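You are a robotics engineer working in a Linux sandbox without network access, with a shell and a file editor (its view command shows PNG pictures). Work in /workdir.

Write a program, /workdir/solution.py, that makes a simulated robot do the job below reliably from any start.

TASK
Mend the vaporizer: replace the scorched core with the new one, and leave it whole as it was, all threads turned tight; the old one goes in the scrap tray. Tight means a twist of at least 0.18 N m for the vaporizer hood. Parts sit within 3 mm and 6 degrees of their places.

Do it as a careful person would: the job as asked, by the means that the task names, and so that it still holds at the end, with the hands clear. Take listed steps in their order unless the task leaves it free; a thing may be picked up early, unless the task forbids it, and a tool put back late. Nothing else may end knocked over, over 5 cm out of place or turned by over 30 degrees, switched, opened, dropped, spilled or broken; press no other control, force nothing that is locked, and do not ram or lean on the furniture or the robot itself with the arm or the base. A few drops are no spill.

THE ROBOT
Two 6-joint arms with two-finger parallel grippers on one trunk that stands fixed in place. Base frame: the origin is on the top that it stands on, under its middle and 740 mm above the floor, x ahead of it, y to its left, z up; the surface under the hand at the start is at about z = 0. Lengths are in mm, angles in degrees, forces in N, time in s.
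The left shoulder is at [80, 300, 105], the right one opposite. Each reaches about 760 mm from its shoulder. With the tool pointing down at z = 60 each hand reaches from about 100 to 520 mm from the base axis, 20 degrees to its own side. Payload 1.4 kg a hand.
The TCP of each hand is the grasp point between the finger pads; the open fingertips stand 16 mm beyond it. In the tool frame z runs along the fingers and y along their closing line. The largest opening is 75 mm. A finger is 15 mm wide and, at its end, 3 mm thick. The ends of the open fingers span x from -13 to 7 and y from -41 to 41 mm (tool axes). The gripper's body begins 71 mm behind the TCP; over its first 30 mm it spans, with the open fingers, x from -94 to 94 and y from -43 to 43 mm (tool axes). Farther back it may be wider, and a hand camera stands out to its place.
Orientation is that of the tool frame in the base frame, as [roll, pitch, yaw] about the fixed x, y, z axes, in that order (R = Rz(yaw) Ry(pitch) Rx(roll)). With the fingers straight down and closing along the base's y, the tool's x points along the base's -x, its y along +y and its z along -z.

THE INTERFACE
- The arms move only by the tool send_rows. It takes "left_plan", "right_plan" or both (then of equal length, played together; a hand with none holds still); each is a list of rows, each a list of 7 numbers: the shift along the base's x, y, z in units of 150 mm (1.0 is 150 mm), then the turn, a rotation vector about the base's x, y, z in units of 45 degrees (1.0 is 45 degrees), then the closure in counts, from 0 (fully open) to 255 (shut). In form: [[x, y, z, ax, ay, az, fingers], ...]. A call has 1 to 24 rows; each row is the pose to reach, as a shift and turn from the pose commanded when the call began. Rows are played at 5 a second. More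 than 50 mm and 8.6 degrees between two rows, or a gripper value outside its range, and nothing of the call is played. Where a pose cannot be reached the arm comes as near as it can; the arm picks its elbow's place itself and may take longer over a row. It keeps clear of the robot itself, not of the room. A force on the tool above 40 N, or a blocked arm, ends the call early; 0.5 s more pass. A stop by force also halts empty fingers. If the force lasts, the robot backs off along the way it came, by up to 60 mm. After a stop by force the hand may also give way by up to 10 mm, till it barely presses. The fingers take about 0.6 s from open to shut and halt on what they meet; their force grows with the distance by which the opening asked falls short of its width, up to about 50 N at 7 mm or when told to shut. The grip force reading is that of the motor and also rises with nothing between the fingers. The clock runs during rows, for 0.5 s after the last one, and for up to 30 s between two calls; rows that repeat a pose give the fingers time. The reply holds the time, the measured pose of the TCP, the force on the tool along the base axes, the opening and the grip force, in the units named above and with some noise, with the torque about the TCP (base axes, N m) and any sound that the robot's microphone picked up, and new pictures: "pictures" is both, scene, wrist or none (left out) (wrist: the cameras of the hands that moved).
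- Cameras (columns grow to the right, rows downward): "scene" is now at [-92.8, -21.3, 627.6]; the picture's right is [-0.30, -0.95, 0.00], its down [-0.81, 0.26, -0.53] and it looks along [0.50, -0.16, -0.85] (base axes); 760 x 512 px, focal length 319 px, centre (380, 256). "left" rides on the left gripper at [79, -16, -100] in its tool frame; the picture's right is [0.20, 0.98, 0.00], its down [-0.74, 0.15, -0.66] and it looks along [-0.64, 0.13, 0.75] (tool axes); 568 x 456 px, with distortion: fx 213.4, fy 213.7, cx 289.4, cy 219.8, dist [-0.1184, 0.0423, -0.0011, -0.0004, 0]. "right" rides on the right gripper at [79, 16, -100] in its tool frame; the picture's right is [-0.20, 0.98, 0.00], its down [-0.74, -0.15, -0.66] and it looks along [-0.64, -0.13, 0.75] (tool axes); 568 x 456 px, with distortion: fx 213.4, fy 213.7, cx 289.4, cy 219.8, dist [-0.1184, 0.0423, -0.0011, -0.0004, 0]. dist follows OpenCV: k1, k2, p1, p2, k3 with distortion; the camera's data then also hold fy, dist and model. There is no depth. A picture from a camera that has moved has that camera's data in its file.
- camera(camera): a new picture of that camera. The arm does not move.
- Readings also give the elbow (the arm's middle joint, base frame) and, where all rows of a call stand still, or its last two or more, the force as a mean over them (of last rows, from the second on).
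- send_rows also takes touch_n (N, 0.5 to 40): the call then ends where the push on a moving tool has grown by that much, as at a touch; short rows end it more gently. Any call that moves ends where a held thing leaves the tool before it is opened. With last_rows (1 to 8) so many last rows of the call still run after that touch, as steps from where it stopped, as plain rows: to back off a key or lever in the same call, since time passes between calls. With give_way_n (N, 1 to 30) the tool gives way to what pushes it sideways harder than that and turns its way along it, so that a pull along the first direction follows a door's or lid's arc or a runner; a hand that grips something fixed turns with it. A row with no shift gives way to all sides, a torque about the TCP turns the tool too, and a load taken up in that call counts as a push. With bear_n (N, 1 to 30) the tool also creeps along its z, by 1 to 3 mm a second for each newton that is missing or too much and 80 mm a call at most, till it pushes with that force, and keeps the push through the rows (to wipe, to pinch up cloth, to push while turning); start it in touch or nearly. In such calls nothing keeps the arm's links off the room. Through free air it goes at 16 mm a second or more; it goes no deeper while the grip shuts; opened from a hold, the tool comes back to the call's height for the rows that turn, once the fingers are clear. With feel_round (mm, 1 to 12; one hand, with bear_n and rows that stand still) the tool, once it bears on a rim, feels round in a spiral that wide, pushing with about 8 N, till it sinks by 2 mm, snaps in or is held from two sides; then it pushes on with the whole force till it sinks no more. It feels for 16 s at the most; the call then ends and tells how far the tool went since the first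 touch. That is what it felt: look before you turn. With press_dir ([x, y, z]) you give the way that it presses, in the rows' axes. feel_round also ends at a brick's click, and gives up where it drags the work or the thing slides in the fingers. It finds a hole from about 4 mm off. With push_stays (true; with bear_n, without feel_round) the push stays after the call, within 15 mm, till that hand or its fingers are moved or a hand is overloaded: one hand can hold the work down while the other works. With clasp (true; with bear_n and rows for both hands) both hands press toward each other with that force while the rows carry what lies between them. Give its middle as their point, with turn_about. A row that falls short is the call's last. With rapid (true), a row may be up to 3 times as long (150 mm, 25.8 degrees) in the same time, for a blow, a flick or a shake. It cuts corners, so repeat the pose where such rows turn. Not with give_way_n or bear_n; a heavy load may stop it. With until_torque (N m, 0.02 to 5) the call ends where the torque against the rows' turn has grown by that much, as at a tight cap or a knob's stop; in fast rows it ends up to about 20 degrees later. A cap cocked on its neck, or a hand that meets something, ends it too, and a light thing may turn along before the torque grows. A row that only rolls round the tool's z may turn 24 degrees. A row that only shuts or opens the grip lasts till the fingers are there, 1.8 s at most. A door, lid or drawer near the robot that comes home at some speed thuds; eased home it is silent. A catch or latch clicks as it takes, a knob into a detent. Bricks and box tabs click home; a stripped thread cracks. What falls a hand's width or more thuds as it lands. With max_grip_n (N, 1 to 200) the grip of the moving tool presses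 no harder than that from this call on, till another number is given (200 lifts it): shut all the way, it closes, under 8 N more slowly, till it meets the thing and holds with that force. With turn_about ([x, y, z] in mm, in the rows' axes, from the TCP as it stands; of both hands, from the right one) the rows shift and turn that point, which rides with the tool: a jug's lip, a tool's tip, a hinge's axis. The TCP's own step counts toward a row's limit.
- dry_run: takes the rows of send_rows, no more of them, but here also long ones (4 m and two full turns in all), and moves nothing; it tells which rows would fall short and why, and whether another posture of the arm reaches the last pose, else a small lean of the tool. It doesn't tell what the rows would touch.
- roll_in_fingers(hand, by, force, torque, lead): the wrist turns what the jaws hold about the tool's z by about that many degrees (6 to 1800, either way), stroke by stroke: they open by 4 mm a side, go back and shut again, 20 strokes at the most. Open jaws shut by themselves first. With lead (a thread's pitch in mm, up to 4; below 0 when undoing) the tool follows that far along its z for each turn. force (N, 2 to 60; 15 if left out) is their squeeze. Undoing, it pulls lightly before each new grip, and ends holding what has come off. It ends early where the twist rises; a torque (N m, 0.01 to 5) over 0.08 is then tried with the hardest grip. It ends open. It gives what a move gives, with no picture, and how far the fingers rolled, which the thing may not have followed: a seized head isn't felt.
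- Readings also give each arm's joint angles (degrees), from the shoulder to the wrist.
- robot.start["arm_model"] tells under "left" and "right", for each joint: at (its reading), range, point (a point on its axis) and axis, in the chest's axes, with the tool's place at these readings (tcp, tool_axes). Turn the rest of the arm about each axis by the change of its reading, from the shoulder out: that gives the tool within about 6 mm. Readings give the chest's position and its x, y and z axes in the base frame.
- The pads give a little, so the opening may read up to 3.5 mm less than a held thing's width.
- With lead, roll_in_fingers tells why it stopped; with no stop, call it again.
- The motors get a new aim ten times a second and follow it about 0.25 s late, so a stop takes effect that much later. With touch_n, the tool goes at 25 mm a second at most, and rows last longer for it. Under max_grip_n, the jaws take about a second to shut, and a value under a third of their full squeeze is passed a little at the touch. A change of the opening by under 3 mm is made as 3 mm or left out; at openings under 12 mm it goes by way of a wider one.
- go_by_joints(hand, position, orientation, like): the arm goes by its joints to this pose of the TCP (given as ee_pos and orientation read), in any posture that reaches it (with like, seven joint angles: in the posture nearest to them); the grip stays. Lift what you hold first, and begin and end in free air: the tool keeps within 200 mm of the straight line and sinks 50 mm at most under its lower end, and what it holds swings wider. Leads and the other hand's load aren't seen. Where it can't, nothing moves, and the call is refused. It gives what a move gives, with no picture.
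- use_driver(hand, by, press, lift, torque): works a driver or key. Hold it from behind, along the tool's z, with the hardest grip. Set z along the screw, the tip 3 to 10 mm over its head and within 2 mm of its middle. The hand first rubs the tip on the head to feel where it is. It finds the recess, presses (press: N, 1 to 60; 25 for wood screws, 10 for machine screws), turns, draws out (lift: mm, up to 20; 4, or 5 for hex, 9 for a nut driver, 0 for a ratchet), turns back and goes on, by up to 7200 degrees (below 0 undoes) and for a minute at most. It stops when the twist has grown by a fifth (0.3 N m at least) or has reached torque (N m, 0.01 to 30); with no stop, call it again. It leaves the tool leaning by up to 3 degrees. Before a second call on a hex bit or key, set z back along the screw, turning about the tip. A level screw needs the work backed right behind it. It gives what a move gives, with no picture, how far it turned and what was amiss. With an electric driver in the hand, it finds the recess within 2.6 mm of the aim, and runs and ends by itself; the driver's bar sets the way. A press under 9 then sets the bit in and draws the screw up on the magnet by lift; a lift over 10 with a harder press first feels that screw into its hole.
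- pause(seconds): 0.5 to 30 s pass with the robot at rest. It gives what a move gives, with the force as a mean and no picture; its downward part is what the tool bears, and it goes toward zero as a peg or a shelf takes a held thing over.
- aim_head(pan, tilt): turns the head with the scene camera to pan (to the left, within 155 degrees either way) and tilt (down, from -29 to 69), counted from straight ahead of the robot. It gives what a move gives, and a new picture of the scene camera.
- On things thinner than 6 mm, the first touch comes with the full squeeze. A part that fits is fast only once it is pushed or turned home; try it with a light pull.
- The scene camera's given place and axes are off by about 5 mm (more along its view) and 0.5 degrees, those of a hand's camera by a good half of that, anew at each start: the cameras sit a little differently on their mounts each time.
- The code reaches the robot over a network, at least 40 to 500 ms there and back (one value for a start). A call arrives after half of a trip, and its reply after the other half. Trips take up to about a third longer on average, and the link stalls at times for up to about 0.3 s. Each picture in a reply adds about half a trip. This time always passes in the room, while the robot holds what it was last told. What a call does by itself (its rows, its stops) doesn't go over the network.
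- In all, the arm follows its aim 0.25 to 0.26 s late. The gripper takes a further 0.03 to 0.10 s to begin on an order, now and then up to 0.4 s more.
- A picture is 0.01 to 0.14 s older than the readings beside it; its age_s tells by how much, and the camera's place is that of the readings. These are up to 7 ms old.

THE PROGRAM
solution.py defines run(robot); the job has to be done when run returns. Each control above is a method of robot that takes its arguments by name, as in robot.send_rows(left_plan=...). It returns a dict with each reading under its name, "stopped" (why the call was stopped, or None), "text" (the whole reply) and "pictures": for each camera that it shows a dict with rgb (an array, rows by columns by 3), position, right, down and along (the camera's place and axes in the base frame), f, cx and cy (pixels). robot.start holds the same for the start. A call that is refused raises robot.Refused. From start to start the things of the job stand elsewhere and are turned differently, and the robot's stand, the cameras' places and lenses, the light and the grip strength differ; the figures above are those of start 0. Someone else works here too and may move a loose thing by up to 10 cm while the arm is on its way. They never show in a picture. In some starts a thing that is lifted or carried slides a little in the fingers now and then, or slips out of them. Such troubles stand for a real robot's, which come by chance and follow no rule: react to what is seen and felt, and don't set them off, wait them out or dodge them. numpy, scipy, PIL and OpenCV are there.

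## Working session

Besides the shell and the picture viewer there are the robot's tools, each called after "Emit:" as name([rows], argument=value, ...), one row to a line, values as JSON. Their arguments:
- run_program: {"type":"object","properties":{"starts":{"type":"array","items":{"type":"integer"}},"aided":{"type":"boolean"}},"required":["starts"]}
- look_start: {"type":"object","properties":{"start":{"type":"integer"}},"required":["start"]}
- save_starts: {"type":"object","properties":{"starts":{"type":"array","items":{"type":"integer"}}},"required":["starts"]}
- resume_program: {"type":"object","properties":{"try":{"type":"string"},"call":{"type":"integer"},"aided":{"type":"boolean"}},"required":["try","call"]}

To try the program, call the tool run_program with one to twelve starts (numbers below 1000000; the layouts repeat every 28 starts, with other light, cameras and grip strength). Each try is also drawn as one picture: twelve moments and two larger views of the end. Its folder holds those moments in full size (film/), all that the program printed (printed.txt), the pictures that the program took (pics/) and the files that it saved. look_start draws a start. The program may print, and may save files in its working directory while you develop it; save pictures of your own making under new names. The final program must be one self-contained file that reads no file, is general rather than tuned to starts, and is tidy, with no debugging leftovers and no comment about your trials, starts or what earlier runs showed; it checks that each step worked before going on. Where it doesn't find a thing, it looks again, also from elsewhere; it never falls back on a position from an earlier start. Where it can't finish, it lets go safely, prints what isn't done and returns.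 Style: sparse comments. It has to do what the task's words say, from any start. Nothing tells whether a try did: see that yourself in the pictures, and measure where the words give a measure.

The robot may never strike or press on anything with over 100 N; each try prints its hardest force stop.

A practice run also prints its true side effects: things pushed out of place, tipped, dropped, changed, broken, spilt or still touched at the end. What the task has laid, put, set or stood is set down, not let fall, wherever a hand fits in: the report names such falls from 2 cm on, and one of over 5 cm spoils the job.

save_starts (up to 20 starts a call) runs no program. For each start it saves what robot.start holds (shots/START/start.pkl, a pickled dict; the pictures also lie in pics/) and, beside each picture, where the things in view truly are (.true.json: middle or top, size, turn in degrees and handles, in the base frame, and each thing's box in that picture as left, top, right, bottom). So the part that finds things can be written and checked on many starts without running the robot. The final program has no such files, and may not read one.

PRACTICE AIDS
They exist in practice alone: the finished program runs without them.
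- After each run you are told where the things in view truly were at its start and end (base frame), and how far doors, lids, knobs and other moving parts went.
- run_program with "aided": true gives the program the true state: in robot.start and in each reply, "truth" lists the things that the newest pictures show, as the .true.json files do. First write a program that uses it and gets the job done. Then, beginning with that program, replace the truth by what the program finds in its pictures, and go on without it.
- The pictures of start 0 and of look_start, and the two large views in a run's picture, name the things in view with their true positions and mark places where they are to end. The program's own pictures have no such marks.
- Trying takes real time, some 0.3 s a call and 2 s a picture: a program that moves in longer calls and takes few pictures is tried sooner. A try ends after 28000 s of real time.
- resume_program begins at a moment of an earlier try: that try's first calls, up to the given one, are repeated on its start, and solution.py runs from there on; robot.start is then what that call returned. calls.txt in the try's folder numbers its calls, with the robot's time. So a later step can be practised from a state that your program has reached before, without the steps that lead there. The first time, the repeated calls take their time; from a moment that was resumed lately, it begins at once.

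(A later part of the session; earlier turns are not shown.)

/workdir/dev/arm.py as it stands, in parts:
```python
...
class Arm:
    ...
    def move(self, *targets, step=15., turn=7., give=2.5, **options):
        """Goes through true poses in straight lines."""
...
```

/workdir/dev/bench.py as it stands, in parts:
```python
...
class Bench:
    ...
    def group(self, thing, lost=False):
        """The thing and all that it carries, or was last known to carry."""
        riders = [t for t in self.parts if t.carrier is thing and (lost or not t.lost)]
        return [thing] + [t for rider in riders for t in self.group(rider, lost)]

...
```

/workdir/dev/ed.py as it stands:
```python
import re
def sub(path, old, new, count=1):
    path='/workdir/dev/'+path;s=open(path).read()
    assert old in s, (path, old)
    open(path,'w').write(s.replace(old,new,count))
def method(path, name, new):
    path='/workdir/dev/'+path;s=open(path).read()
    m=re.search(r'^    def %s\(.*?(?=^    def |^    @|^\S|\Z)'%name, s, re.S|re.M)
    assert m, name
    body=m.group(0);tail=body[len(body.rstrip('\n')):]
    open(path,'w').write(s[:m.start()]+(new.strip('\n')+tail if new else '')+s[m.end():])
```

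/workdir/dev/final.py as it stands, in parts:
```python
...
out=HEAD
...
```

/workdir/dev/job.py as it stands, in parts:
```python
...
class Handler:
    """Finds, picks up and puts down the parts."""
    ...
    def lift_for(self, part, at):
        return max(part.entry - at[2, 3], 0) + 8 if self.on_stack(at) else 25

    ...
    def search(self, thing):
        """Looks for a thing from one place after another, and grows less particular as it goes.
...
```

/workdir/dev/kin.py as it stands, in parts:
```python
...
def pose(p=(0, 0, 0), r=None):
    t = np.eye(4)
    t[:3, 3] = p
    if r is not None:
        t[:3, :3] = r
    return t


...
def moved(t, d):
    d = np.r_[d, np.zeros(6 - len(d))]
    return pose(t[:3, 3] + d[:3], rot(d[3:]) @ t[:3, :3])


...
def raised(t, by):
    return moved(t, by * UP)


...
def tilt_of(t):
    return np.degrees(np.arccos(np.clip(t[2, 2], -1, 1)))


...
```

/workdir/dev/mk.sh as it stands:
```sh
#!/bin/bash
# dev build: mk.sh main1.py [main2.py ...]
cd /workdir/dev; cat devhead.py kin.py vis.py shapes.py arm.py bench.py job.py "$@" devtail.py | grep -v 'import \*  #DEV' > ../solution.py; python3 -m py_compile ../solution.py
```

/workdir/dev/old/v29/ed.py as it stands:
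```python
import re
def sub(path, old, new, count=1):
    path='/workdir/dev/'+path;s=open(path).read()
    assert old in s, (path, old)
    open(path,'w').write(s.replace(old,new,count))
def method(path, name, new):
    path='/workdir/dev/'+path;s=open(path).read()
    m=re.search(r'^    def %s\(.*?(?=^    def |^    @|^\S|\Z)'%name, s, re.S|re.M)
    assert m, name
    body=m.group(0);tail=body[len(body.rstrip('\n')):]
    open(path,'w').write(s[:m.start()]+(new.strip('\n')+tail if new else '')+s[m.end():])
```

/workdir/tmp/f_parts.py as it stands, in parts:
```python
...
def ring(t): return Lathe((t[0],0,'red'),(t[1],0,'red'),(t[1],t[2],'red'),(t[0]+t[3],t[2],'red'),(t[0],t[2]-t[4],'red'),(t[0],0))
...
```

View /workdir/runs/041_start304/film.png

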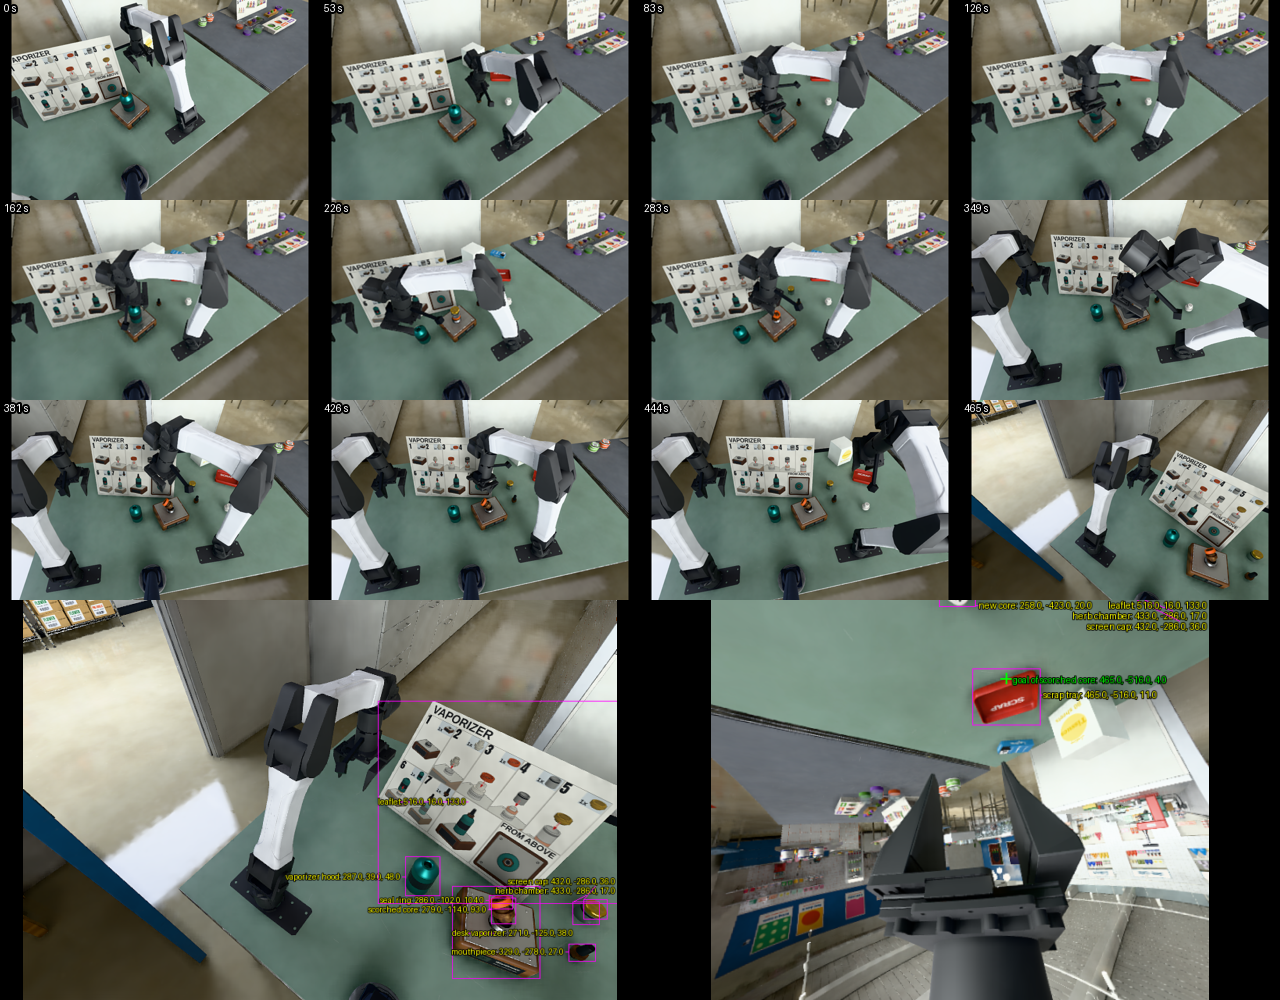

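View /workdir/runs/041_start301/film.png

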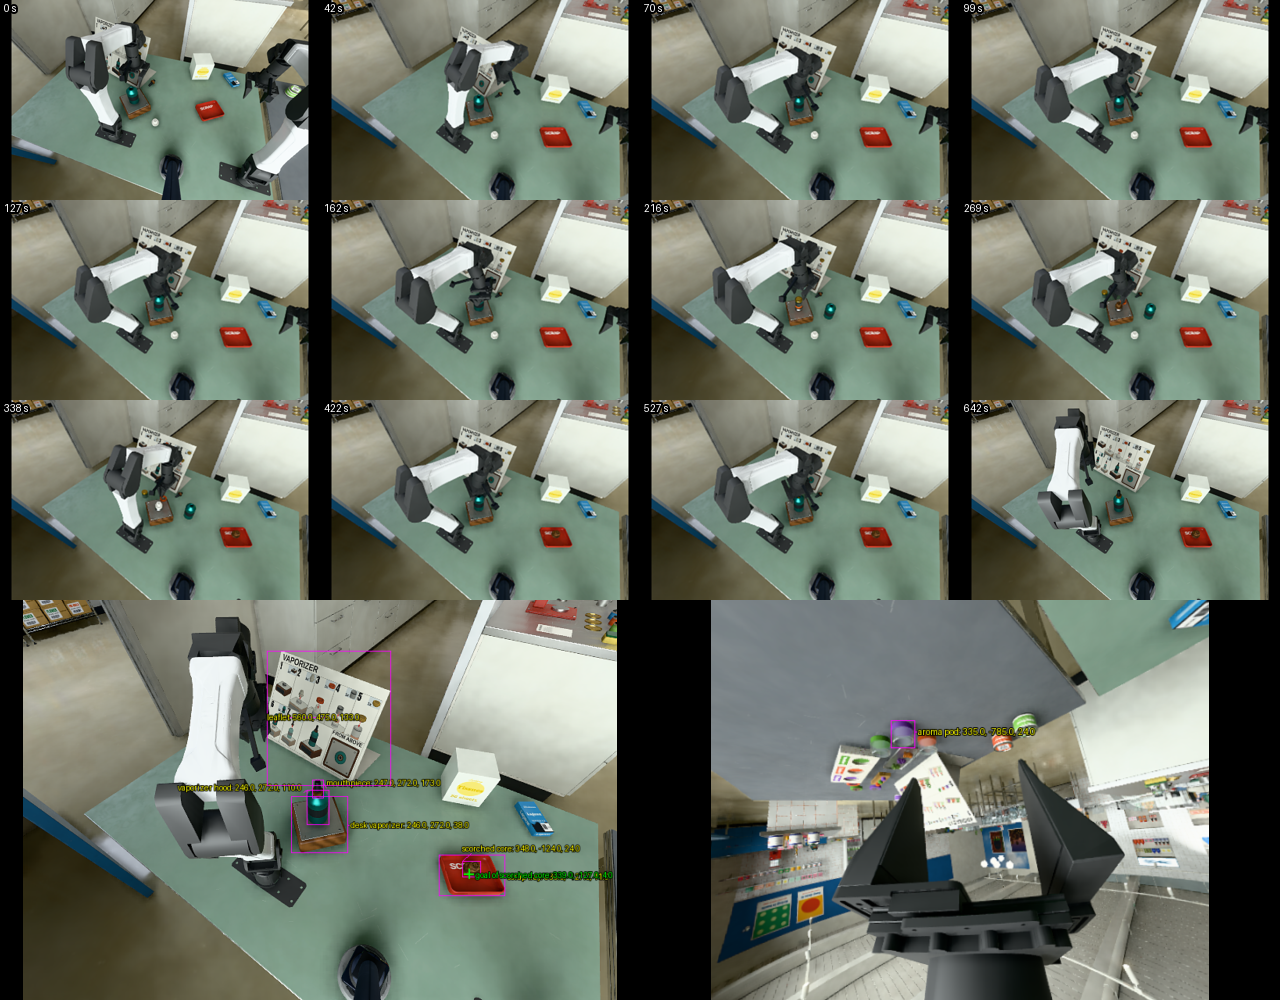

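```bash
cd /workdir; sed -n 88,114p runs/041_start304/calls.txt | tr '\n' ';'; cat > tmp/m.py <<'E'
import sys,cv2,numpy as np,glob
run=sys.argv[1];ims=[]
for n in sys.argv[2:]:
    f=glob.glob(f'/workdir/runs/{run}/pics/{int(n):03d}_*.png')[0];im=cv2.imread(f)
    if 'scene' not in f: im=im[70:330,160:420]
    im=cv2.resize(im,(420,420),interpolation=cv2.INTER_CUBIC);cv2.putText(im,n,(5,20),0,.7,(0,255,255),2);ims.append(im)
while len(ims)%3: ims.append(ims[0]*0)
cv2.imwrite('/workdir/tmp/a.png',np.vstack([np.hstack(ims[i:i+3]) for i in range(0,len(ims),3)]))
E
python3 tmp/m.py 041_start304 111 120 121 124 134 136
```

```text
88 271.2 s send_rows;89 273.5 s send_rows;90 274.6 s send_rows;91 276.0 s send_rows;92 277.5 s send_rows;93 282.5 s send_rows;94 292.5 s send_rows;95 293.3 s send_rows;96 295.8 s send_rows;97 297.3 s send_rows;98 298.8 s send_rows;99 300.2 s send_rows;100 301.4 s send_rows;101 303.9 s send_rows;102 304.9 s send_rows;103 306.4 s send_rows;104 308.1 s send_rows;105 316.3 s aim_head;106 320.4 s send_rows;107 324.3 s aim_head;108 327.6 s send_rows;109 332.1 s send_rows;110 336.4 s aim_head;111 339.6 s send_rows;112 343.6 s aim_head;113 346.7 s send_rows;114 349.3 s aim_head;
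```

View /workdir/tmp/a.png

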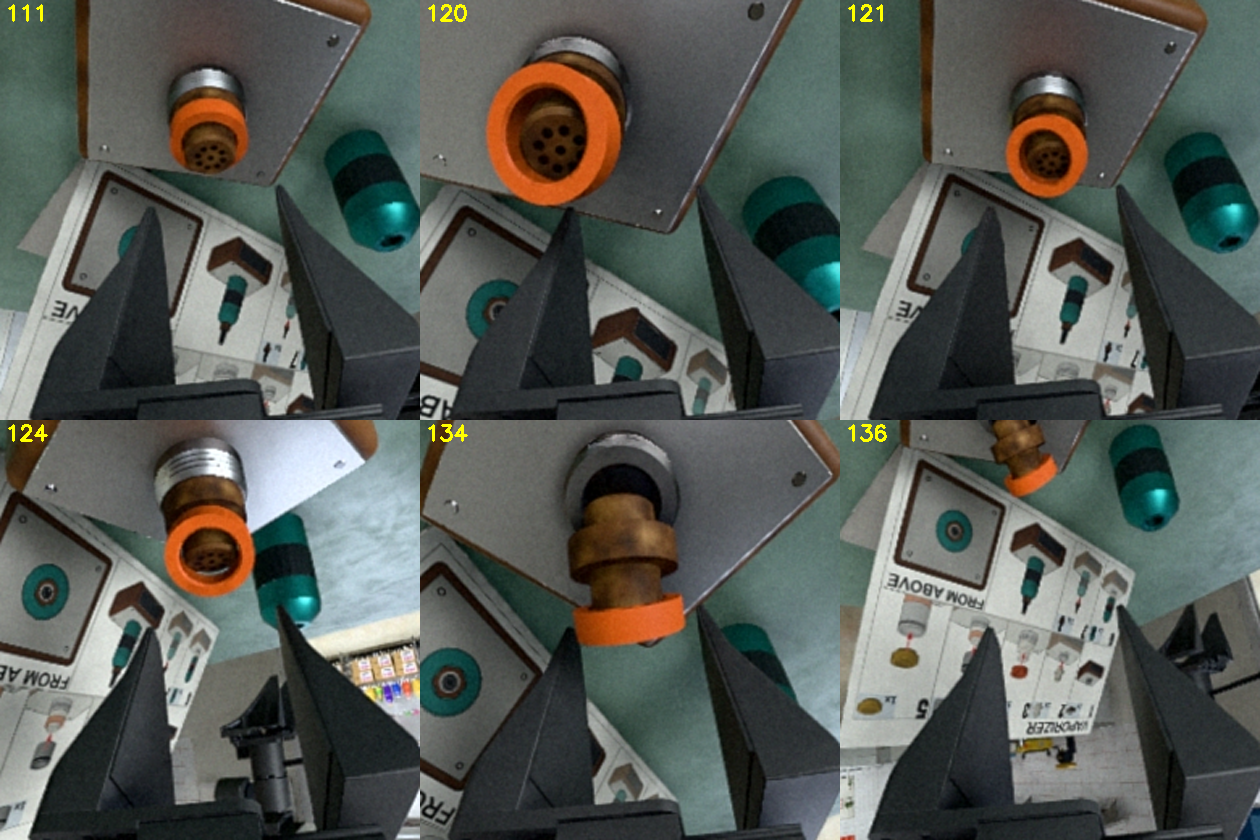

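```bash
cd /workdir; cat > tmp/ringstat.py <<'E'
import glob,re,sys
n=0;multi=0
for f in sorted(sum([glob.glob(f'/workdir/runs/{p}*/out.txt') for p in sys.argv[1:]],[])):
    L=open(f).read().split('\n');tag='';ev=[];seen=False
    for l in L:
        m=re.match(r'(\d+) (\S+>\S+)',l)
        if m: tag=m.group(2)
        if tag=='core>tray': break
        if tag=='ring>aside':
            seen=True
            if 'plan seal ring' in l: ev.append('P%s'%last)
            m=re.search(r'fit seal ring (\S+) any \d \[(.*?)\] tilt (\S+)',l)
            if m: last=f"({m.group(2).split()[2]},t{m.group(3)})"
            if l.startswith(('MISHAP','DROP','FISH')): ev.append(l[:32])
    if seen:
        n+=1
        if len(ev)>1: multi+=1;print(f[14:-8],*ev,'END',last)
print(n,multi)
E
python3 tmp/ringstat.py 029 03 04
```

```text
029_start124 P(93.2,t0.7) P(103.2,t40.0) END (65.1,t0.4)
029_start127 P(92.6,t0.2) P(101.7,t14.0) END (63.5,t0.0)
029_start129 P(92.6,t0.8) P(101.,t10.7) END (62.3,t1.3)
030_start136 P(93.3,t1.2) P(103.3,t18.0) END (64.3,t1.1)
030_start141 P(92.7,t0.4) P(103.8,t19.7) END (64.1,t0.3)
030_start142 P(93.4,t2.0) MISHAP the left arm cannot reach P(100.2,t11.7) MISHAP the left arm cannot reach P(102.5,t34.1) MISHAP something came along with P(102.7,t18.1) MISHAP the left arm cannot reach P(103.2,t24.3) MISHAP the left arm cannot reach P(103.6,t22.9) MISHAP the left arm cannot reach P(104.,t40.9) MISHAP the left arm cannot reach P(103.2,t40.8) MISHAP the left arm cannot reach P(103.2,t39.9) MISHAP the left arm cannot reach P(102.8,t41.3) MISHAP the left arm cannot reach P(103.,t40.6) MISHAP the left arm cannot reach P(103.,t40.9) MISHAP the left arm cannot reach P(103.1,t40.1) MISHAP the left arm cannot reach P(102.9,t41.6) MISHAP the left arm cannot reach END (102.9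,t41.6)
031_start167 P(92.1,t0.2) P(102.1,t15.2) END (64.5,t0.7)
034_start165 P(92.1,t0.3) MISHAP something came along with P(93.3,t0.9) END (64.7,t0.5)
034_start168 P(92.7,t1.4) MISHAP something came along with P(93.6,t2.0) END (63.3,t0.3)
034_start169 P(92.6,t0.7) P(92.4,t0.6) P(73.3,t83.4) FISH seal ring 12.7 36.947023128 MISHAP the right arm cannot reac END (7.9,t0.0)
035_start182 P(93.6,t0.7) P(93.,t1.2) END (64.5,t0.3)
035_start183 P(91.4,t0.3) MISHAP something came along with P(92.9,t0.8) END (63.1,t0.7)
035_start185 P(92.7,t0.3) P(102.8,t16.3) END (65.,t0.1)
036_start168 P(92.2,t1.3) MISHAP something came along with P(93.8,t2.3) END (63.1,t0.5)
036_start174 P(93.2,t0.8) P(102.7,t17.3) P(66.4,t0.8) END (65.,t0.1)
036_start190 P(92.9,t1.4) MISHAP something came along with P(93.1,t0.8) P(100.3,t11.3) END (63.9,t0.6)
036_start192 P(92.3,t0.4) MISHAP something came along with P(93.1,t0.5) END (64.1,t0.6)
036_start226 P(75.7,t87.3) FISH seal ring 8.5 12.7172414916 MISHAP the fingers missed the se END (75.7,t87.3)
037_start200 P(93.2,t0.5) P(103.2,t39.8) END (64.,t1.2)
037_start206 P(93.5,t0.8) P(102.8,t19.9) END (65.1,t0.3)
038_start232 P(92.,t0.1) P(103.2,t41.9) P(92.3,t0.5) END (63.7,t0.7)
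039_start233 P(92.7,t0.3) P(103.5,t21.0) END (64.2,t0.5)
039_start235 P(91.7,t0.6) P(102.5,t41.2) P(68.,t7.6) END (62.8,t0.9)
039_start236 P(92.3,t1.1) P(102.5,t27.7) END (63.2,t0.4)
039_start237 P(91.,t1.0) MISHAP something came along with P(92.3,t1.9) END (62.3,t0.8)
039_start239 P(92.2,t1.1) MISHAP something came along with P(92.5,t0.9) P(92.,t0.9) END (63.4,t0.7)
040_start252 P(92.7,t0.2) DROP shove vaporizer bring scorc END (63.1,t0.5)
040_start257 P(93.,t0.3) DROP shove vaporizer bring scorc END (63.9,t0.3)
040_start268 P(92.8,t0.4) DROP shove vaporizer bring scorc END (64.7,t0.5)
129 29
```

```bash
cd /workdir/dev; /workdir/py -c "
from ed import *
sub('job.py','''        up = raised(start, self.lift_for(ring, ring.pose) + 2)
        over =''','''        up = raised(start, ring.entry - ring.seat + 10)
        over =''')
sub('job.py','arm.move(up, step=10, give=5, rest=0)','arm.move(up, step=10, give=15, rest=0)')
"
cat > x18.py <<'E'
# dev extra: the first pull at the ring is cut short, to leave it cocked
_hop=Handler.hop;CK=[]
def hop(self,ring,tool):
    if len(CK)<2 and tilt_of(ring.pose)<3 and 80<ring.pose[2,3]<91 and 'done' not in CK:
        CK.append(1);rng=np.random.default_rng(int(abs(self.head.sum()*1000))+len(CK));print('DROP cock')
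        with suppress(Slipped): self.arm.move(moved(self.arm.pose,[0,0,rng.uniform(15,19),*rng.normal(0,3,2)]),step=2,give=10)
        return
    CK.append('done');return _hop(self,ring,tool)
Handler.hop=hop
E
./mk.sh x18.py
```

```text
(no output)
```

Emit:
run_program(starts=[301,329,357,385,413,304,142,310], aided=true)

```text
start 301: the program ran to its end; ended at 683 s after 241 calls; force stops 0; side effects: none; picture: runs/042_start301/film.png
truly, at the start (base frame, mm): desk vaporizer middle [247.0, 272.0, 38.0], turned -133.0 degrees; new core middle [177.0, 131.0, 20.0], turned -143.0 degrees; screen cap middle [248.0, 272.0, 133.0], turned -133.0 degrees; mouthpiece middle [432.0, 242.0, 11.0], turned -113.0 degrees; vaporizer hood middle [247.0, 272.0, 110.0], turned -132.0 degrees; scrap tray inside top [339.0, -127.0, 4.0], turned -56.0 degrees; scrap tray middle [339.0, -127.0, 11.0], turned -56.0 degrees; vape box middle [620.0, -240.0, 11.0], turned -56.0 degrees; leaflet middle [515.0, 480.0, 133.0], turned -106.0 degrees; tissue box middle [620.0, -30.0, 63.0], turned -71.0 degrees; flower tin middle [620.0, -590.0, 23.0], turned -125.0 degrees
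truly, at the end (base frame, mm): desk vaporizer middle [246.0, 272.0, 38.0], turned -133.0 degrees; mouthpiece middle [246.0, 272.0, 173.0], turned 42.0 degrees; vaporizer hood middle [246.0, 272.0, 110.0], turned -105.0 degrees; scorched core middle [347.0, -123.0, 24.0], turned -178.0 degrees; scrap tray inside top [339.0, -127.0, 4.0], turned -56.0 degrees; leaflet middle [561.0, 472.0, 133.0], turned -95.0 degrees; aroma pod middle [335.0, -785.0, 24.0], turned -90.0 degrees; scrap tray middle [339.0, -127.0, 11.0], turned -56.0 degrees
cpu 90 MOVED leaflet [515.0, 480.0, 133.0] [557.0, 464.0, 133.0] -106.0 -95.0 | DROP cock | DROP cock | MOVED leaflet [557.0, 464.0, 133.0] [561.0, 472.0, 133.0] -95.0 -95.0 | left arm cannot reach [236. 279. 222.] | DONE |

start 329: the program ran to its end; ended at 751 s after 263 calls; force stops 0; side effects: none; picture: runs/042_start329/film.png
truly, at the start (base frame, mm): desk vaporizer middle [247.0, 272.0, 38.0], turned -133.0 degrees; new core middle [177.0, 131.0, 20.0], turned -143.0 degrees; screen cap middle [248.0, 272.0, 133.0], turned -133.0 degrees; mouthpiece middle [432.0, 242.0, 11.0], turned -113.0 degrees; vaporizer hood middle [247.0, 272.0, 110.0], turned -132.0 degrees; scrap tray inside top [339.0, -127.0, 4.0], turned -56.0 degrees; scrap tray middle [339.0, -127.0, 11.0], turned -56.0 degrees; vape box middle [620.0, -240.0, 11.0], turned -56.0 degrees; leaflet middle [515.0, 480.0, 133.0], turned -106.0 degrees; tissue box middle [620.0, -30.0, 63.0], turned -71.0 degrees; flower tin middle [620.0, -590.0, 23.0], turned -125.0 degrees
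truly, at the end (base frame, mm): desk vaporizer middle [246.0, 272.0, 38.0], turned -133.0 degrees; mouthpiece middle [246.0, 272.0, 173.0], turned 102.0 degrees; vaporizer hood middle [246.0, 272.0, 110.0], turned -110.0 degrees; scorched core middle [342.0, -126.0, 24.0], turned -178.0 degrees; scrap tray inside top [339.0, -127.0, 4.0], turned -56.0 degrees; leaflet middle [519.0, 487.0, 133.0], turned -106.0 degrees; aroma pod middle [335.0, -785.0, 24.0], turned -90.0 degrees; scrap tray middle [339.0, -127.0, 11.0], turned -56.0 degrees
cpu 109 DROP cock | DROP cock | left arm has no free way | DONE |

start 357: the program ran to its end; ended at 648 s after 239 calls; force stops 0; side effects: none; picture: runs/042_start357/film.png
truly, at the start (base frame, mm): desk vaporizer middle [247.0, 272.0, 38.0], turned -133.0 degrees; new core middle [177.0, 131.0, 20.0], turned -143.0 degrees; screen cap middle [248.0, 272.0, 133.0], turned -133.0 degrees; mouthpiece middle [432.0, 242.0, 11.0], turned -113.0 degrees; vaporizer hood middle [247.0, 272.0, 110.0], turned -132.0 degrees; scrap tray inside top [339.0, -127.0, 4.0], turned -56.0 degrees; scrap tray middle [339.0, -127.0, 11.0], turned -56.0 degrees; vape box middle [620.0, -240.0, 11.0], turned -56.0 degrees; leaflet middle [515.0, 480.0, 133.0], turned -106.0 degrees; tissue box middle [620.0, -30.0, 63.0], turned -71.0 degrees; flower tin middle [620.0, -590.0, 23.0], turned -125.0 degrees
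truly, at the end (base frame, mm): desk vaporizer middle [246.0, 274.0, 38.0], turned -134.0 degrees; mouthpiece middle [245.0, 274.0, 173.0], turned 102.0 degrees; vaporizer hood middle [246.0, 274.0, 110.0], turned -108.0 degrees; scorched core middle [340.0, -131.0, 24.0], turned -178.0 degrees; scrap tray inside top [339.0, -127.0, 4.0], turned -56.0 degrees; leaflet middle [520.0, 487.0, 133.0], turned -106.0 degrees; aroma pod middle [335.0, -785.0, 24.0], turned -90.0 degrees; scrap tray middle [339.0, -127.0, 11.0], turned -56.0 degrees
cpu 70 MOVED leaflet [515.0, 480.0, 133.0] [520.0, 486.0, 133.0] -106.0 -106. | DROP cock | DONE |

start 385: the program ran to its end; ended at 897 s after 295 calls; force stops 0; side effects: none; picture: runs/042_start385/film.png
truly, at the start (base frame, mm): desk vaporizer middle [247.0, 272.0, 38.0], turned -133.0 degrees; new core middle [177.0, 131.0, 20.0], turned -143.0 degrees; screen cap middle [248.0, 272.0, 133.0], turned -133.0 degrees; mouthpiece middle [432.0, 242.0, 11.0], turned -113.0 degrees; vaporizer hood middle [247.0, 272.0, 110.0], turned -132.0 degrees; scrap tray inside top [339.0, -127.0, 4.0], turned -56.0 degrees; scrap tray middle [339.0, -127.0, 11.0], turned -56.0 degrees; vape box middle [620.0, -240.0, 11.0], turned -56.0 degrees; leaflet middle [515.0, 480.0, 133.0], turned -106.0 degrees; tissue box middle [620.0, -30.0, 63.0], turned -71.0 degrees; flower tin middle [620.0, -590.0, 23.0], turned -125.0 degrees
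truly, at the end (base frame, mm): desk vaporizer middle [246.0, 272.0, 38.0], turned -133.0 degrees; mouthpiece middle [246.0, 272.0, 173.0], turned 103.0 degrees; vaporizer hood middle [246.0, 272.0, 110.0], turned 127.0 degrees; scorched core middle [341.0, -130.0, 24.0], turned -179.0 degrees; scrap tray inside top [339.0, -128.0, 4.0], turned -56.0 degrees; leaflet middle [518.0, 486.0, 133.0], turned -106.0 degrees; aroma pod middle [335.0, -785.0, 24.0], turned -90.0 degrees; scrap tray middle [339.0, -128.0, 11.0], turned -56.0 degrees
cpu 125 MOVED leaflet [515.0, 480.0, 133.0] [518.0, 485.0, 133.0] -106.0 -106. | held thing left tool | DROP cock | DROP cock | herb chamber is not in fingers | DONE |

start 413: the program ran to its end; ended at 999 s after 329 calls; force stops 0; side effects: none; picture: runs/042_start413/film.png
truly, at the start (base frame, mm): desk vaporizer middle [247.0, 272.0, 38.0], turned -133.0 degrees; new core middle [177.0, 131.0, 20.0], turned -143.0 degrees; screen cap middle [248.0, 272.0, 133.0], turned -133.0 degrees; mouthpiece middle [432.0, 242.0, 11.0], turned -113.0 degrees; vaporizer hood middle [247.0, 272.0, 110.0], turned -132.0 degrees; scrap tray inside top [339.0, -127.0, 4.0], turned -56.0 degrees; scrap tray middle [339.0, -127.0, 11.0], turned -56.0 degrees; vape box middle [620.0, -240.0, 11.0], turned -56.0 degrees; leaflet middle [515.0, 480.0, 133.0], turned -106.0 degrees; tissue box middle [620.0, -30.0, 63.0], turned -71.0 degrees; flower tin middle [620.0, -590.0, 23.0], turned -125.0 degrees
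truly, at the end (base frame, mm): desk vaporizer middle [246.0, 275.0, 38.0], turned -135.0 degrees; mouthpiece middle [245.0, 275.0, 173.0], turned 103.0 degrees; vaporizer hood middle [246.0, 275.0, 110.0], turned -108.0 degrees; scorched core middle [345.0, -128.0, 24.0], turned -178.0 degrees; scrap tray inside top [339.0, -127.0, 4.0], turned -56.0 degrees; leaflet middle [518.0, 487.0, 133.0], turned -106.0 degrees; scrap tray middle [339.0, -127.0, 11.0], turned -56.0 degrees; aroma pod middle [335.0, -785.0, 24.0], turned -90.0 degrees
cpu 152 WIGGLE herb chamber 4 | RETRY herb chamber | WIGGLE herb chamber 2.5 | WIGGLE herb chamber 4 | RETRY herb chamber | WIGGLE herb chamber 2.5 | WIGGLE herb chamber 4 | left arm has no free way | DONE |

start 304: the program ran to its end; ended at 686 s after 251 calls; force stops 0; side effects: none; picture: runs/042_start304/film.png
truly, at the start (base frame, mm): desk vaporizer middle [271.0, -125.0, 38.0], turned -76.0 degrees; new core middle [258.0, -423.0, 20.0], turned 40.0 degrees; mouthpiece middle [271.0, -125.0, 173.0], turned -76.0 degrees; vaporizer hood middle [271.0, -125.0, 110.0], turned -76.0 degrees; scrap tray inside top [465.0, -516.0, 4.0], turned -121.0 degrees; scrap tray middle [465.0, -516.0, 11.0], turned -121.0 degrees; leaflet middle [516.0, 16.0, 133.0], turned -103.0 degrees; tissue box middle [670.0, -430.0, 63.0], turned -71.0 degrees
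truly, at the end (base frame, mm): desk vaporizer middle [271.0, -125.0, 38.0], turned -76.0 degrees; mouthpiece middle [271.0, -125.0, 173.0], turned -75.0 degrees; vaporizer hood middle [271.0, -125.0, 110.0], turned -52.0 degrees; scorched core middle [463.0, -516.0, 24.0], turned -145.0 degrees; scrap tray inside top [465.0, -516.0, 4.0], turned -121.0 degrees; leaflet middle [516.0, 16.0, 133.0], turned -103.0 degrees; scrap tray middle [465.0, -516.0, 11.0], turned -121.0 degrees
cpu 68 DROP cock | DROP cock | DONE |

start 142: the program ran to its end; ended at 746 s after 286 calls; force stops 0; side effects: none; picture: runs/042_start142/film.png
truly, at the start (base frame, mm): desk vaporizer middle [403.0, 181.0, 38.0], turned -105.0 degrees; new core middle [259.0, 128.0, 20.0], turned -161.0 degrees; mouthpiece middle [403.0, 181.0, 173.0], turned -105.0 degrees; vaporizer hood middle [403.0, 181.0, 110.0], turned -105.0 degrees; scrap tray inside top [348.0, -134.0, 4.0], turned -134.0 degrees; scrap tray middle [348.0, -134.0, 11.0], turned -134.0 degrees; leaflet middle [614.0, 415.0, 133.0], turned -86.0 degrees; vape box middle [670.0, -340.0, 11.0], turned -56.0 degrees; tissue box middle [670.0, -130.0, 63.0], turned -71.0 degrees
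truly, at the end (base frame, mm): desk vaporizer middle [403.0, 181.0, 38.0], turned -105.0 degrees; mouthpiece middle [403.0, 182.0, 173.0], turned -104.0 degrees; vaporizer hood middle [403.0, 181.0, 110.0], turned -83.0 degrees; scorched core middle [353.0, -130.0, 24.0], turned -142.0 degrees; scrap tray inside top [348.0, -134.0, 4.0], turned -134.0 degrees; leaflet middle [614.0, 415.0, 133.0], turned -86.0 degrees; scrap tray middle [348.0, -134.0, 11.0], turned -134.0 degrees
cpu 77 WIGGLE mouthpiece 4 | RETRY mouthpiece | WIGGLE mouthpiece 2.5 | WIGGLE mouthpiece 4 | RETRY mouthpiece | mouthpiece does not go into its seat | WIGGLE mouthpiece 2.5 | WIGGLE mouthpiece 4 | DONE |

start 310: the program ran to its end; ended at 693 s after 247 calls; force stops 0; side effects: none; picture: runs/042_start310/film.png
truly, at the start (base frame, mm): desk vaporizer middle [403.0, 181.0, 38.0], turned -105.0 degrees; new core middle [259.0, 128.0, 20.0], turned -161.0 degrees; mouthpiece middle [403.0, 181.0, 173.0], turned -105.0 degrees; vaporizer hood middle [403.0, 181.0, 110.0], turned -105.0 degrees; scrap tray inside top [348.0, -134.0, 4.0], turned -134.0 degrees; scrap tray middle [348.0, -134.0, 11.0], turned -134.0 degrees; leaflet middle [614.0, 415.0, 133.0], turned -86.0 degrees; vape box middle [670.0, -340.0, 11.0], turned -56.0 degrees; tissue box middle [670.0, -130.0, 63.0], turned -71.0 degrees
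truly, at the end (base frame, mm): desk vaporizer middle [403.0, 181.0, 38.0], turned -105.0 degrees; mouthpiece middle [403.0, 182.0, 173.0], turned -105.0 degrees; vaporizer hood middle [403.0, 181.0, 110.0], turned -84.0 degrees; scorched core middle [348.0, -138.0, 24.0], turned -141.0 degrees; scrap tray inside top [348.0, -134.0, 4.0], turned -134.0 degrees; leaflet middle [614.0, 415.0, 133.0], turned -86.0 degrees; scrap tray middle [348.0, -134.0, 11.0], turned -134.0 degrees
cpu 62 DROP cock | DROP cock | DONE |
```

```bash
cd /workdir; python3 tmp/ringstat.py 042; sed -n 1,60p runs/042_start301/out.txt | cut -c1-190 | grep -v 'resid\|sight'; echo; grep -n -B22 'MOVED leaflet \[557' runs/042_start301/out.txt | cut -c1-170 | grep -v 'resid\|sight'
```

```text
042_start142 P(92.2,t1.0) DROP cock P(93.1,t2.5) DROP cock P(93.5,t2.7) END (62.4,t1.0)
042_start301 P(93.,t0.9) DROP cock P(92.5,t1.2) DROP cock P(93.,t0.1) END (64.5,t0.6)
042_start304 P(92.6,t0.9) DROP cock P(94.,t1.1) DROP cock P(102.9,t15.1) P(103.6,t36.1) END (64.3,t0.6)
042_start310 P(93.,t0.5) DROP cock P(92.5,t0.2) DROP cock P(94.3,t3.0) END (63.9,t0.5)
042_start329 P(92.3,t0.6) DROP cock P(92.,t0.5) DROP cock P(93.9,t2.1) END (64.2,t0.7)
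042_start357 P(92.,t0.3) DROP cock P(102.4,t16.6) END (63.8,t0.2)
042_start385 P(92.1,t0.9) DROP cock P(92.5,t0.5) DROP cock P(93.7,t0.4) P(102.8,t39.4) P(67.4,t1.0) END (63.3,t0.3)
042_start413 P(93.4,t0.2) DROP cock P(102.,t14.6) END (64.9,t0.6)
8 8
   fit vaporizer 9.65 any 7 [247.5 269.9  38. ] tilt 0.0 moved [247.5 269.9   0. ]
   travel 12.7 clear 19.1 rows 10
1  [208.2 276.4 249.3] lag [ 2.2 -1.   3.   0.4] F [0.9, 1.0, 1.0] Mz 0.01 w 75.0 0.0
   mount 0.9382716049382716 [  80.55  -16.82 -101.21]
   travel 0.9 clear 33.4 rows 7
2  [214.  260.9 232.2] lag [-1.2  0.7  0.3 -0.5] F [0.3, 0.9, 1.0] Mz -0.02 w 75.0 0.0
   travel 1.5 clear 33.4 rows 15
3  [218.3 298.9 230.3] lag [0.9 1.1 0.9 0.3] F [-0.2, 0.6, 0.2] Mz 0.0 w 75.0 0.1
4 scene
   travel 1.3 clear 36.9 rows 15
5  [232.  444.8 255.1] lag [ 1.3 -0.1 -0.9 -0.5] F [0.7, 0.6, 1.9] Mz -0.03 w 75.0 0.0
   fit scrap tray 9.12 any 1 [ 351.5 -124.1   11. ] tilt 0.0 moved [ 351.5 -124.1    0. ] ERR [12.5  2.9  0. ] ttilt 0
   fit scrap tray -99 any 1 [ 0.  0. 11.] tilt 0.0 moved [0. 0. 0.] ERR [-339.  127.    0.] ttilt 0
   fit scrap tray 7.3 any 1 [ 335.1 -128.3   11. ] tilt 0.0 moved [ 335.1 -128.3    0. ] ERR [-3.9 -1.3  0. ] ttilt 0
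   fit scrap tray 7.67 any 1 [ 336.  -128.5   11. ] tilt 0.0 moved [ 336.  -128.5    0. ] ERR [-3.  -1.5  0. ] ttilt 0
   fit scrap tray -99 any 1 [ 0.  0. 11.] tilt 0.0 moved [0. 0. 0.] ERR [-339.  127.    0.] ttilt 0
   fit new core -4.9 any 1 [598.9 -68.5  19.8] tilt 58.2 moved [598.9 -68.5  -0.7] ERR [ 421.9 -199.5   -0.2] ttilt 0
   fit new core -4.49 any 1 [479.6 683.2  20.7] tilt 58.7 moved [479.6 683.2   0.2] ERR [302.6 552.2   0.7] ttilt 0
   fit new core 5.71 any 1 [173.  134.3  21.3] tilt 0.0 moved [173.  134.3   0.8] ERR [-4.   3.3  1.3] ttilt 0
   fit new core 4.93 any 1 [176.  130.8  20.4] tilt 0.0 moved [176.  130.8  -0.1] ERR [-1.  -0.2  0.4] ttilt 0
   fit new core -99 any 1 [ 0.   0.  20.5] tilt 0.0 moved [0. 0. 0.] ERR [-177.  -131.     0.5] ttilt 0
6 mouthpiece>aside [231.7 444.8 255. ] lag [ 1.  -0.4 -0.8 -0.4] F [0.5, 0.6, 1.0] Mz 0.0 w 34.9 0.1
   travel 2.4 clear 14.7 rows 10
7 mouthpiece>aside [242.1 275.8 230.8] lag [1.3 1.1 3.4 0.2] F [0.7, 0.6, 0.6] Mz -0.05 w 34.9 0.1
   fit mouthpiece 5.5 any 1 [428.5 246.   13.4] tilt 96.6 moved [ 185.5  -29.  -159.6] ERR [-3.5  4.   2.4] ttilt 100
   travel 61.9 clear 42.4 rows 9
8 mouthpiece>aside [425.7 242.1 117.6] lag [-3.   1.8 -0.5  0. ] F [-0.6, 1.0, -0.2] Mz 0.0 w 34.9 0.0
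   fit mouthpiece 8.25 any 1 [427.4 244.5  12.1] tilt 99.2 moved [-1.1 -1.6 -1.3] ERR [-4.6  2.5  1.1] ttilt 100
   travel 119.9 clear 20.2 rows 23
MOVED leaflet [515.0, 480.0, 133.0] [557.0, 464.0, 133.0] -106.0 -95.0
9 mouthpiece>aside [428.6 244.1  57.1] lag [ 5.5 -0.1  2.6 -0.2] F [1.0, -0.2, 1.1] Mz -0.02 w 34.9 0.1
   fit mouthpiece 15.0 any 1 [427.1 244.9  10.8] tilt 98.7 moved [-0.4  0.4 -1.3] ERR [-4.9  2.9 -0.2] ttilt 100
   travel 10.9 clear 13.8 rows 19
10 hood>aside [238.7 274.9 188.5] lag [-1.8 -0.1  2.8  0. ] F [-0.6, -0.3, -0.2] Mz 0.03 w 34.9 0.0
   fit vaporizer hood 13.54 any 1 [241.7 275.2 109.7] tilt 0.2 moved [ 0.1  0.  -0.3] ERR [-5.3  3.2 -0.3] ttilt 0
   plan vaporizer hood 1.1 (69, 20, np.float64(-8.0), np.float64(-33.0), np.float64(0.0), array([332., 126.,   0.]))
11 hood>aside [237.6 275.4 188.9] lag [-1.6  0.3  2.6  0.1] F [-0.2, -0.7, 0.2] Mz 0.02 w 74.0 0.0
12 hood>aside [237.1 276.  138.9] lag [-0.8 -1.   1.2  0.2] F [-0.1, 0.2, 0.4] Mz -0.01 w 74.0 0.1
   sweep [np.float64(-64.85009574938007), np.float64(65.14990425061993)]
13 hood>aside [240.8 278.7 138.2] lag [-0.7  0.6 -2.   0.3] F [-1.3, -0.6, -1.1] Mz 0.01 w 74.0 0.0
   fit vaporizer hood 0.83 [241.1 275.6 111.1] tilt 0.7 moved [-0.8  0.9  1.3] ERR [-5.9  3.6  1.1] ttilt 0
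14 hood>aside [240.  278.1 138.8] lag [-1.4 -0.  -1.8 -0.1] F [1.0, -0.1, -0.5] Mz -0.01 w 53.1 39.4
15 hood>aside [239.8 271.2 139.7] lag [-1.2 -0.4 -2.7  0.1] F [-1.1, 2.0, -4.8] Mz -0.11 w 53.1 39.9
16 hood>aside [239.8 270.8 139.6] lag [-1.2 -0.8 -2.7  0.1] F [-0.4, 1.0, -1.4] Mz -0.02 w 74.1 0.2
17 hood>aside [241.  277.5 141.2] lag [-0.8 -0.2 -1.2  0.4] F [-1.4, -1.4, -1.2] Mz 0.03 w 74.1 0.2

397-204 hood>seat [237.3 277.  140.8] lag [-1.8 -0.1 -1.3  1.9] F [-2.2, -2.6, -0.3] Mz 0.3 w 53.2 57.7
398-205 hood>seat [237.3 277.  140.8] lag [-1.9 -0.1 -1.3  2.1] F [-3.3, -2.4, 0.0] Mz 0.31 w 53.2 57.5
399-206 hood>seat [237.3 277.1 141. ] lag [-1.9 -0.2 -1.1  3. ] F [-3.2, -3.1, -0.4] Mz 0.53 w 53.1 57.1
400->> TIGHT 63.535208437070764 0.53
401-207 hood>seat [238.2 276.7 141.1] lag [-1.  -0.6 -0.9  0.8] F [-1.7, -0.1, -0.8] Mz 0.08 w 74.1 0.0
402-208 hood>seat [238.3 276.5 190.7] lag [-0.6 -0.2 -0.7  0.3] F [-0.6, -0.3, -1.6] Mz 0.0 w 74.1 0.0
404-   fit vaporizer hood 14.61 any 1 [239.3 275.4 112.3] tilt 0.9 moved [-1.3  0.9  0.1] ERR [-6.7  3.4  2.3] ttilt 0
405-209 mouthpiece>seat [238.8 276.6 190.9] lag [-0.2  0.  -0.2  0.3] F [-1.1, -0.8, -0.8] Mz 0.01 w 34.0 0.0
406-   travel 3.1 clear 21.5 rows 15
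407-210 mouthpiece>seat [425.9 248.9  55.4] lag [ 1.5  1.7 -3.6  0.1] F [2.9, -0.8, -0.4] Mz 0.02 w 34.0 0.0
409-   fit mouthpiece 15.3 any 1 [427.4 243.9  12.6] tilt 99.6 moved [ 0.4 -1.   1.7] ERR [-4.6  1.9  1.6] ttilt 100
410-   plan mouthpiece inf None
411-   plan mouthpiece 26.1 (23, np.int64(-88), np.float64(-23.0), np.float64(85.0), np.float64(98.0), array([406.46, 232.62,  16.59]))
412-211 mouthpiece>seat [426.  249.   55.4] lag [ 0.7  1.1 -0.6 -0.1] F [3.0, 0.7, 0.4] Mz -0.02 w 46.0 0.1
413-   travel 6.7 clear 20.2 rows 3
414-212 mouthpiece>seat [428.9 241.4  60.6] lag [-0.7 -1.4  5.4 -0.6] F [-1.7, -0.2, -0.2] Mz -0.11 w 46.0 0.0
416-213 mouthpiece>seat [428.5 242.1  25. ] lag [ 1.  -3.2  7.1 -0.5] F [-0.9, -0.8, 0.8] Mz -0.06 w 46.0 0.1
417-214 mouthpiece>seat [428.4 243.2  22.3] lag [ 0.8 -2.9  6.  -0. ] F [-2.1, -1.4, 0.1] Mz -0.02 w 46.0 0.0
418-215 mouthpiece>seat [427.3 244.8  19.7] lag [-0.3 -1.   3.3  0.1] F [-1.3, 0.3, 0.3] Mz 0.04 w 27.0 22.0
419:MOVED leaflet [557.0, 464.0, 133.0] [561.0, 472.0, 133.0] -95.0 -95.0
```

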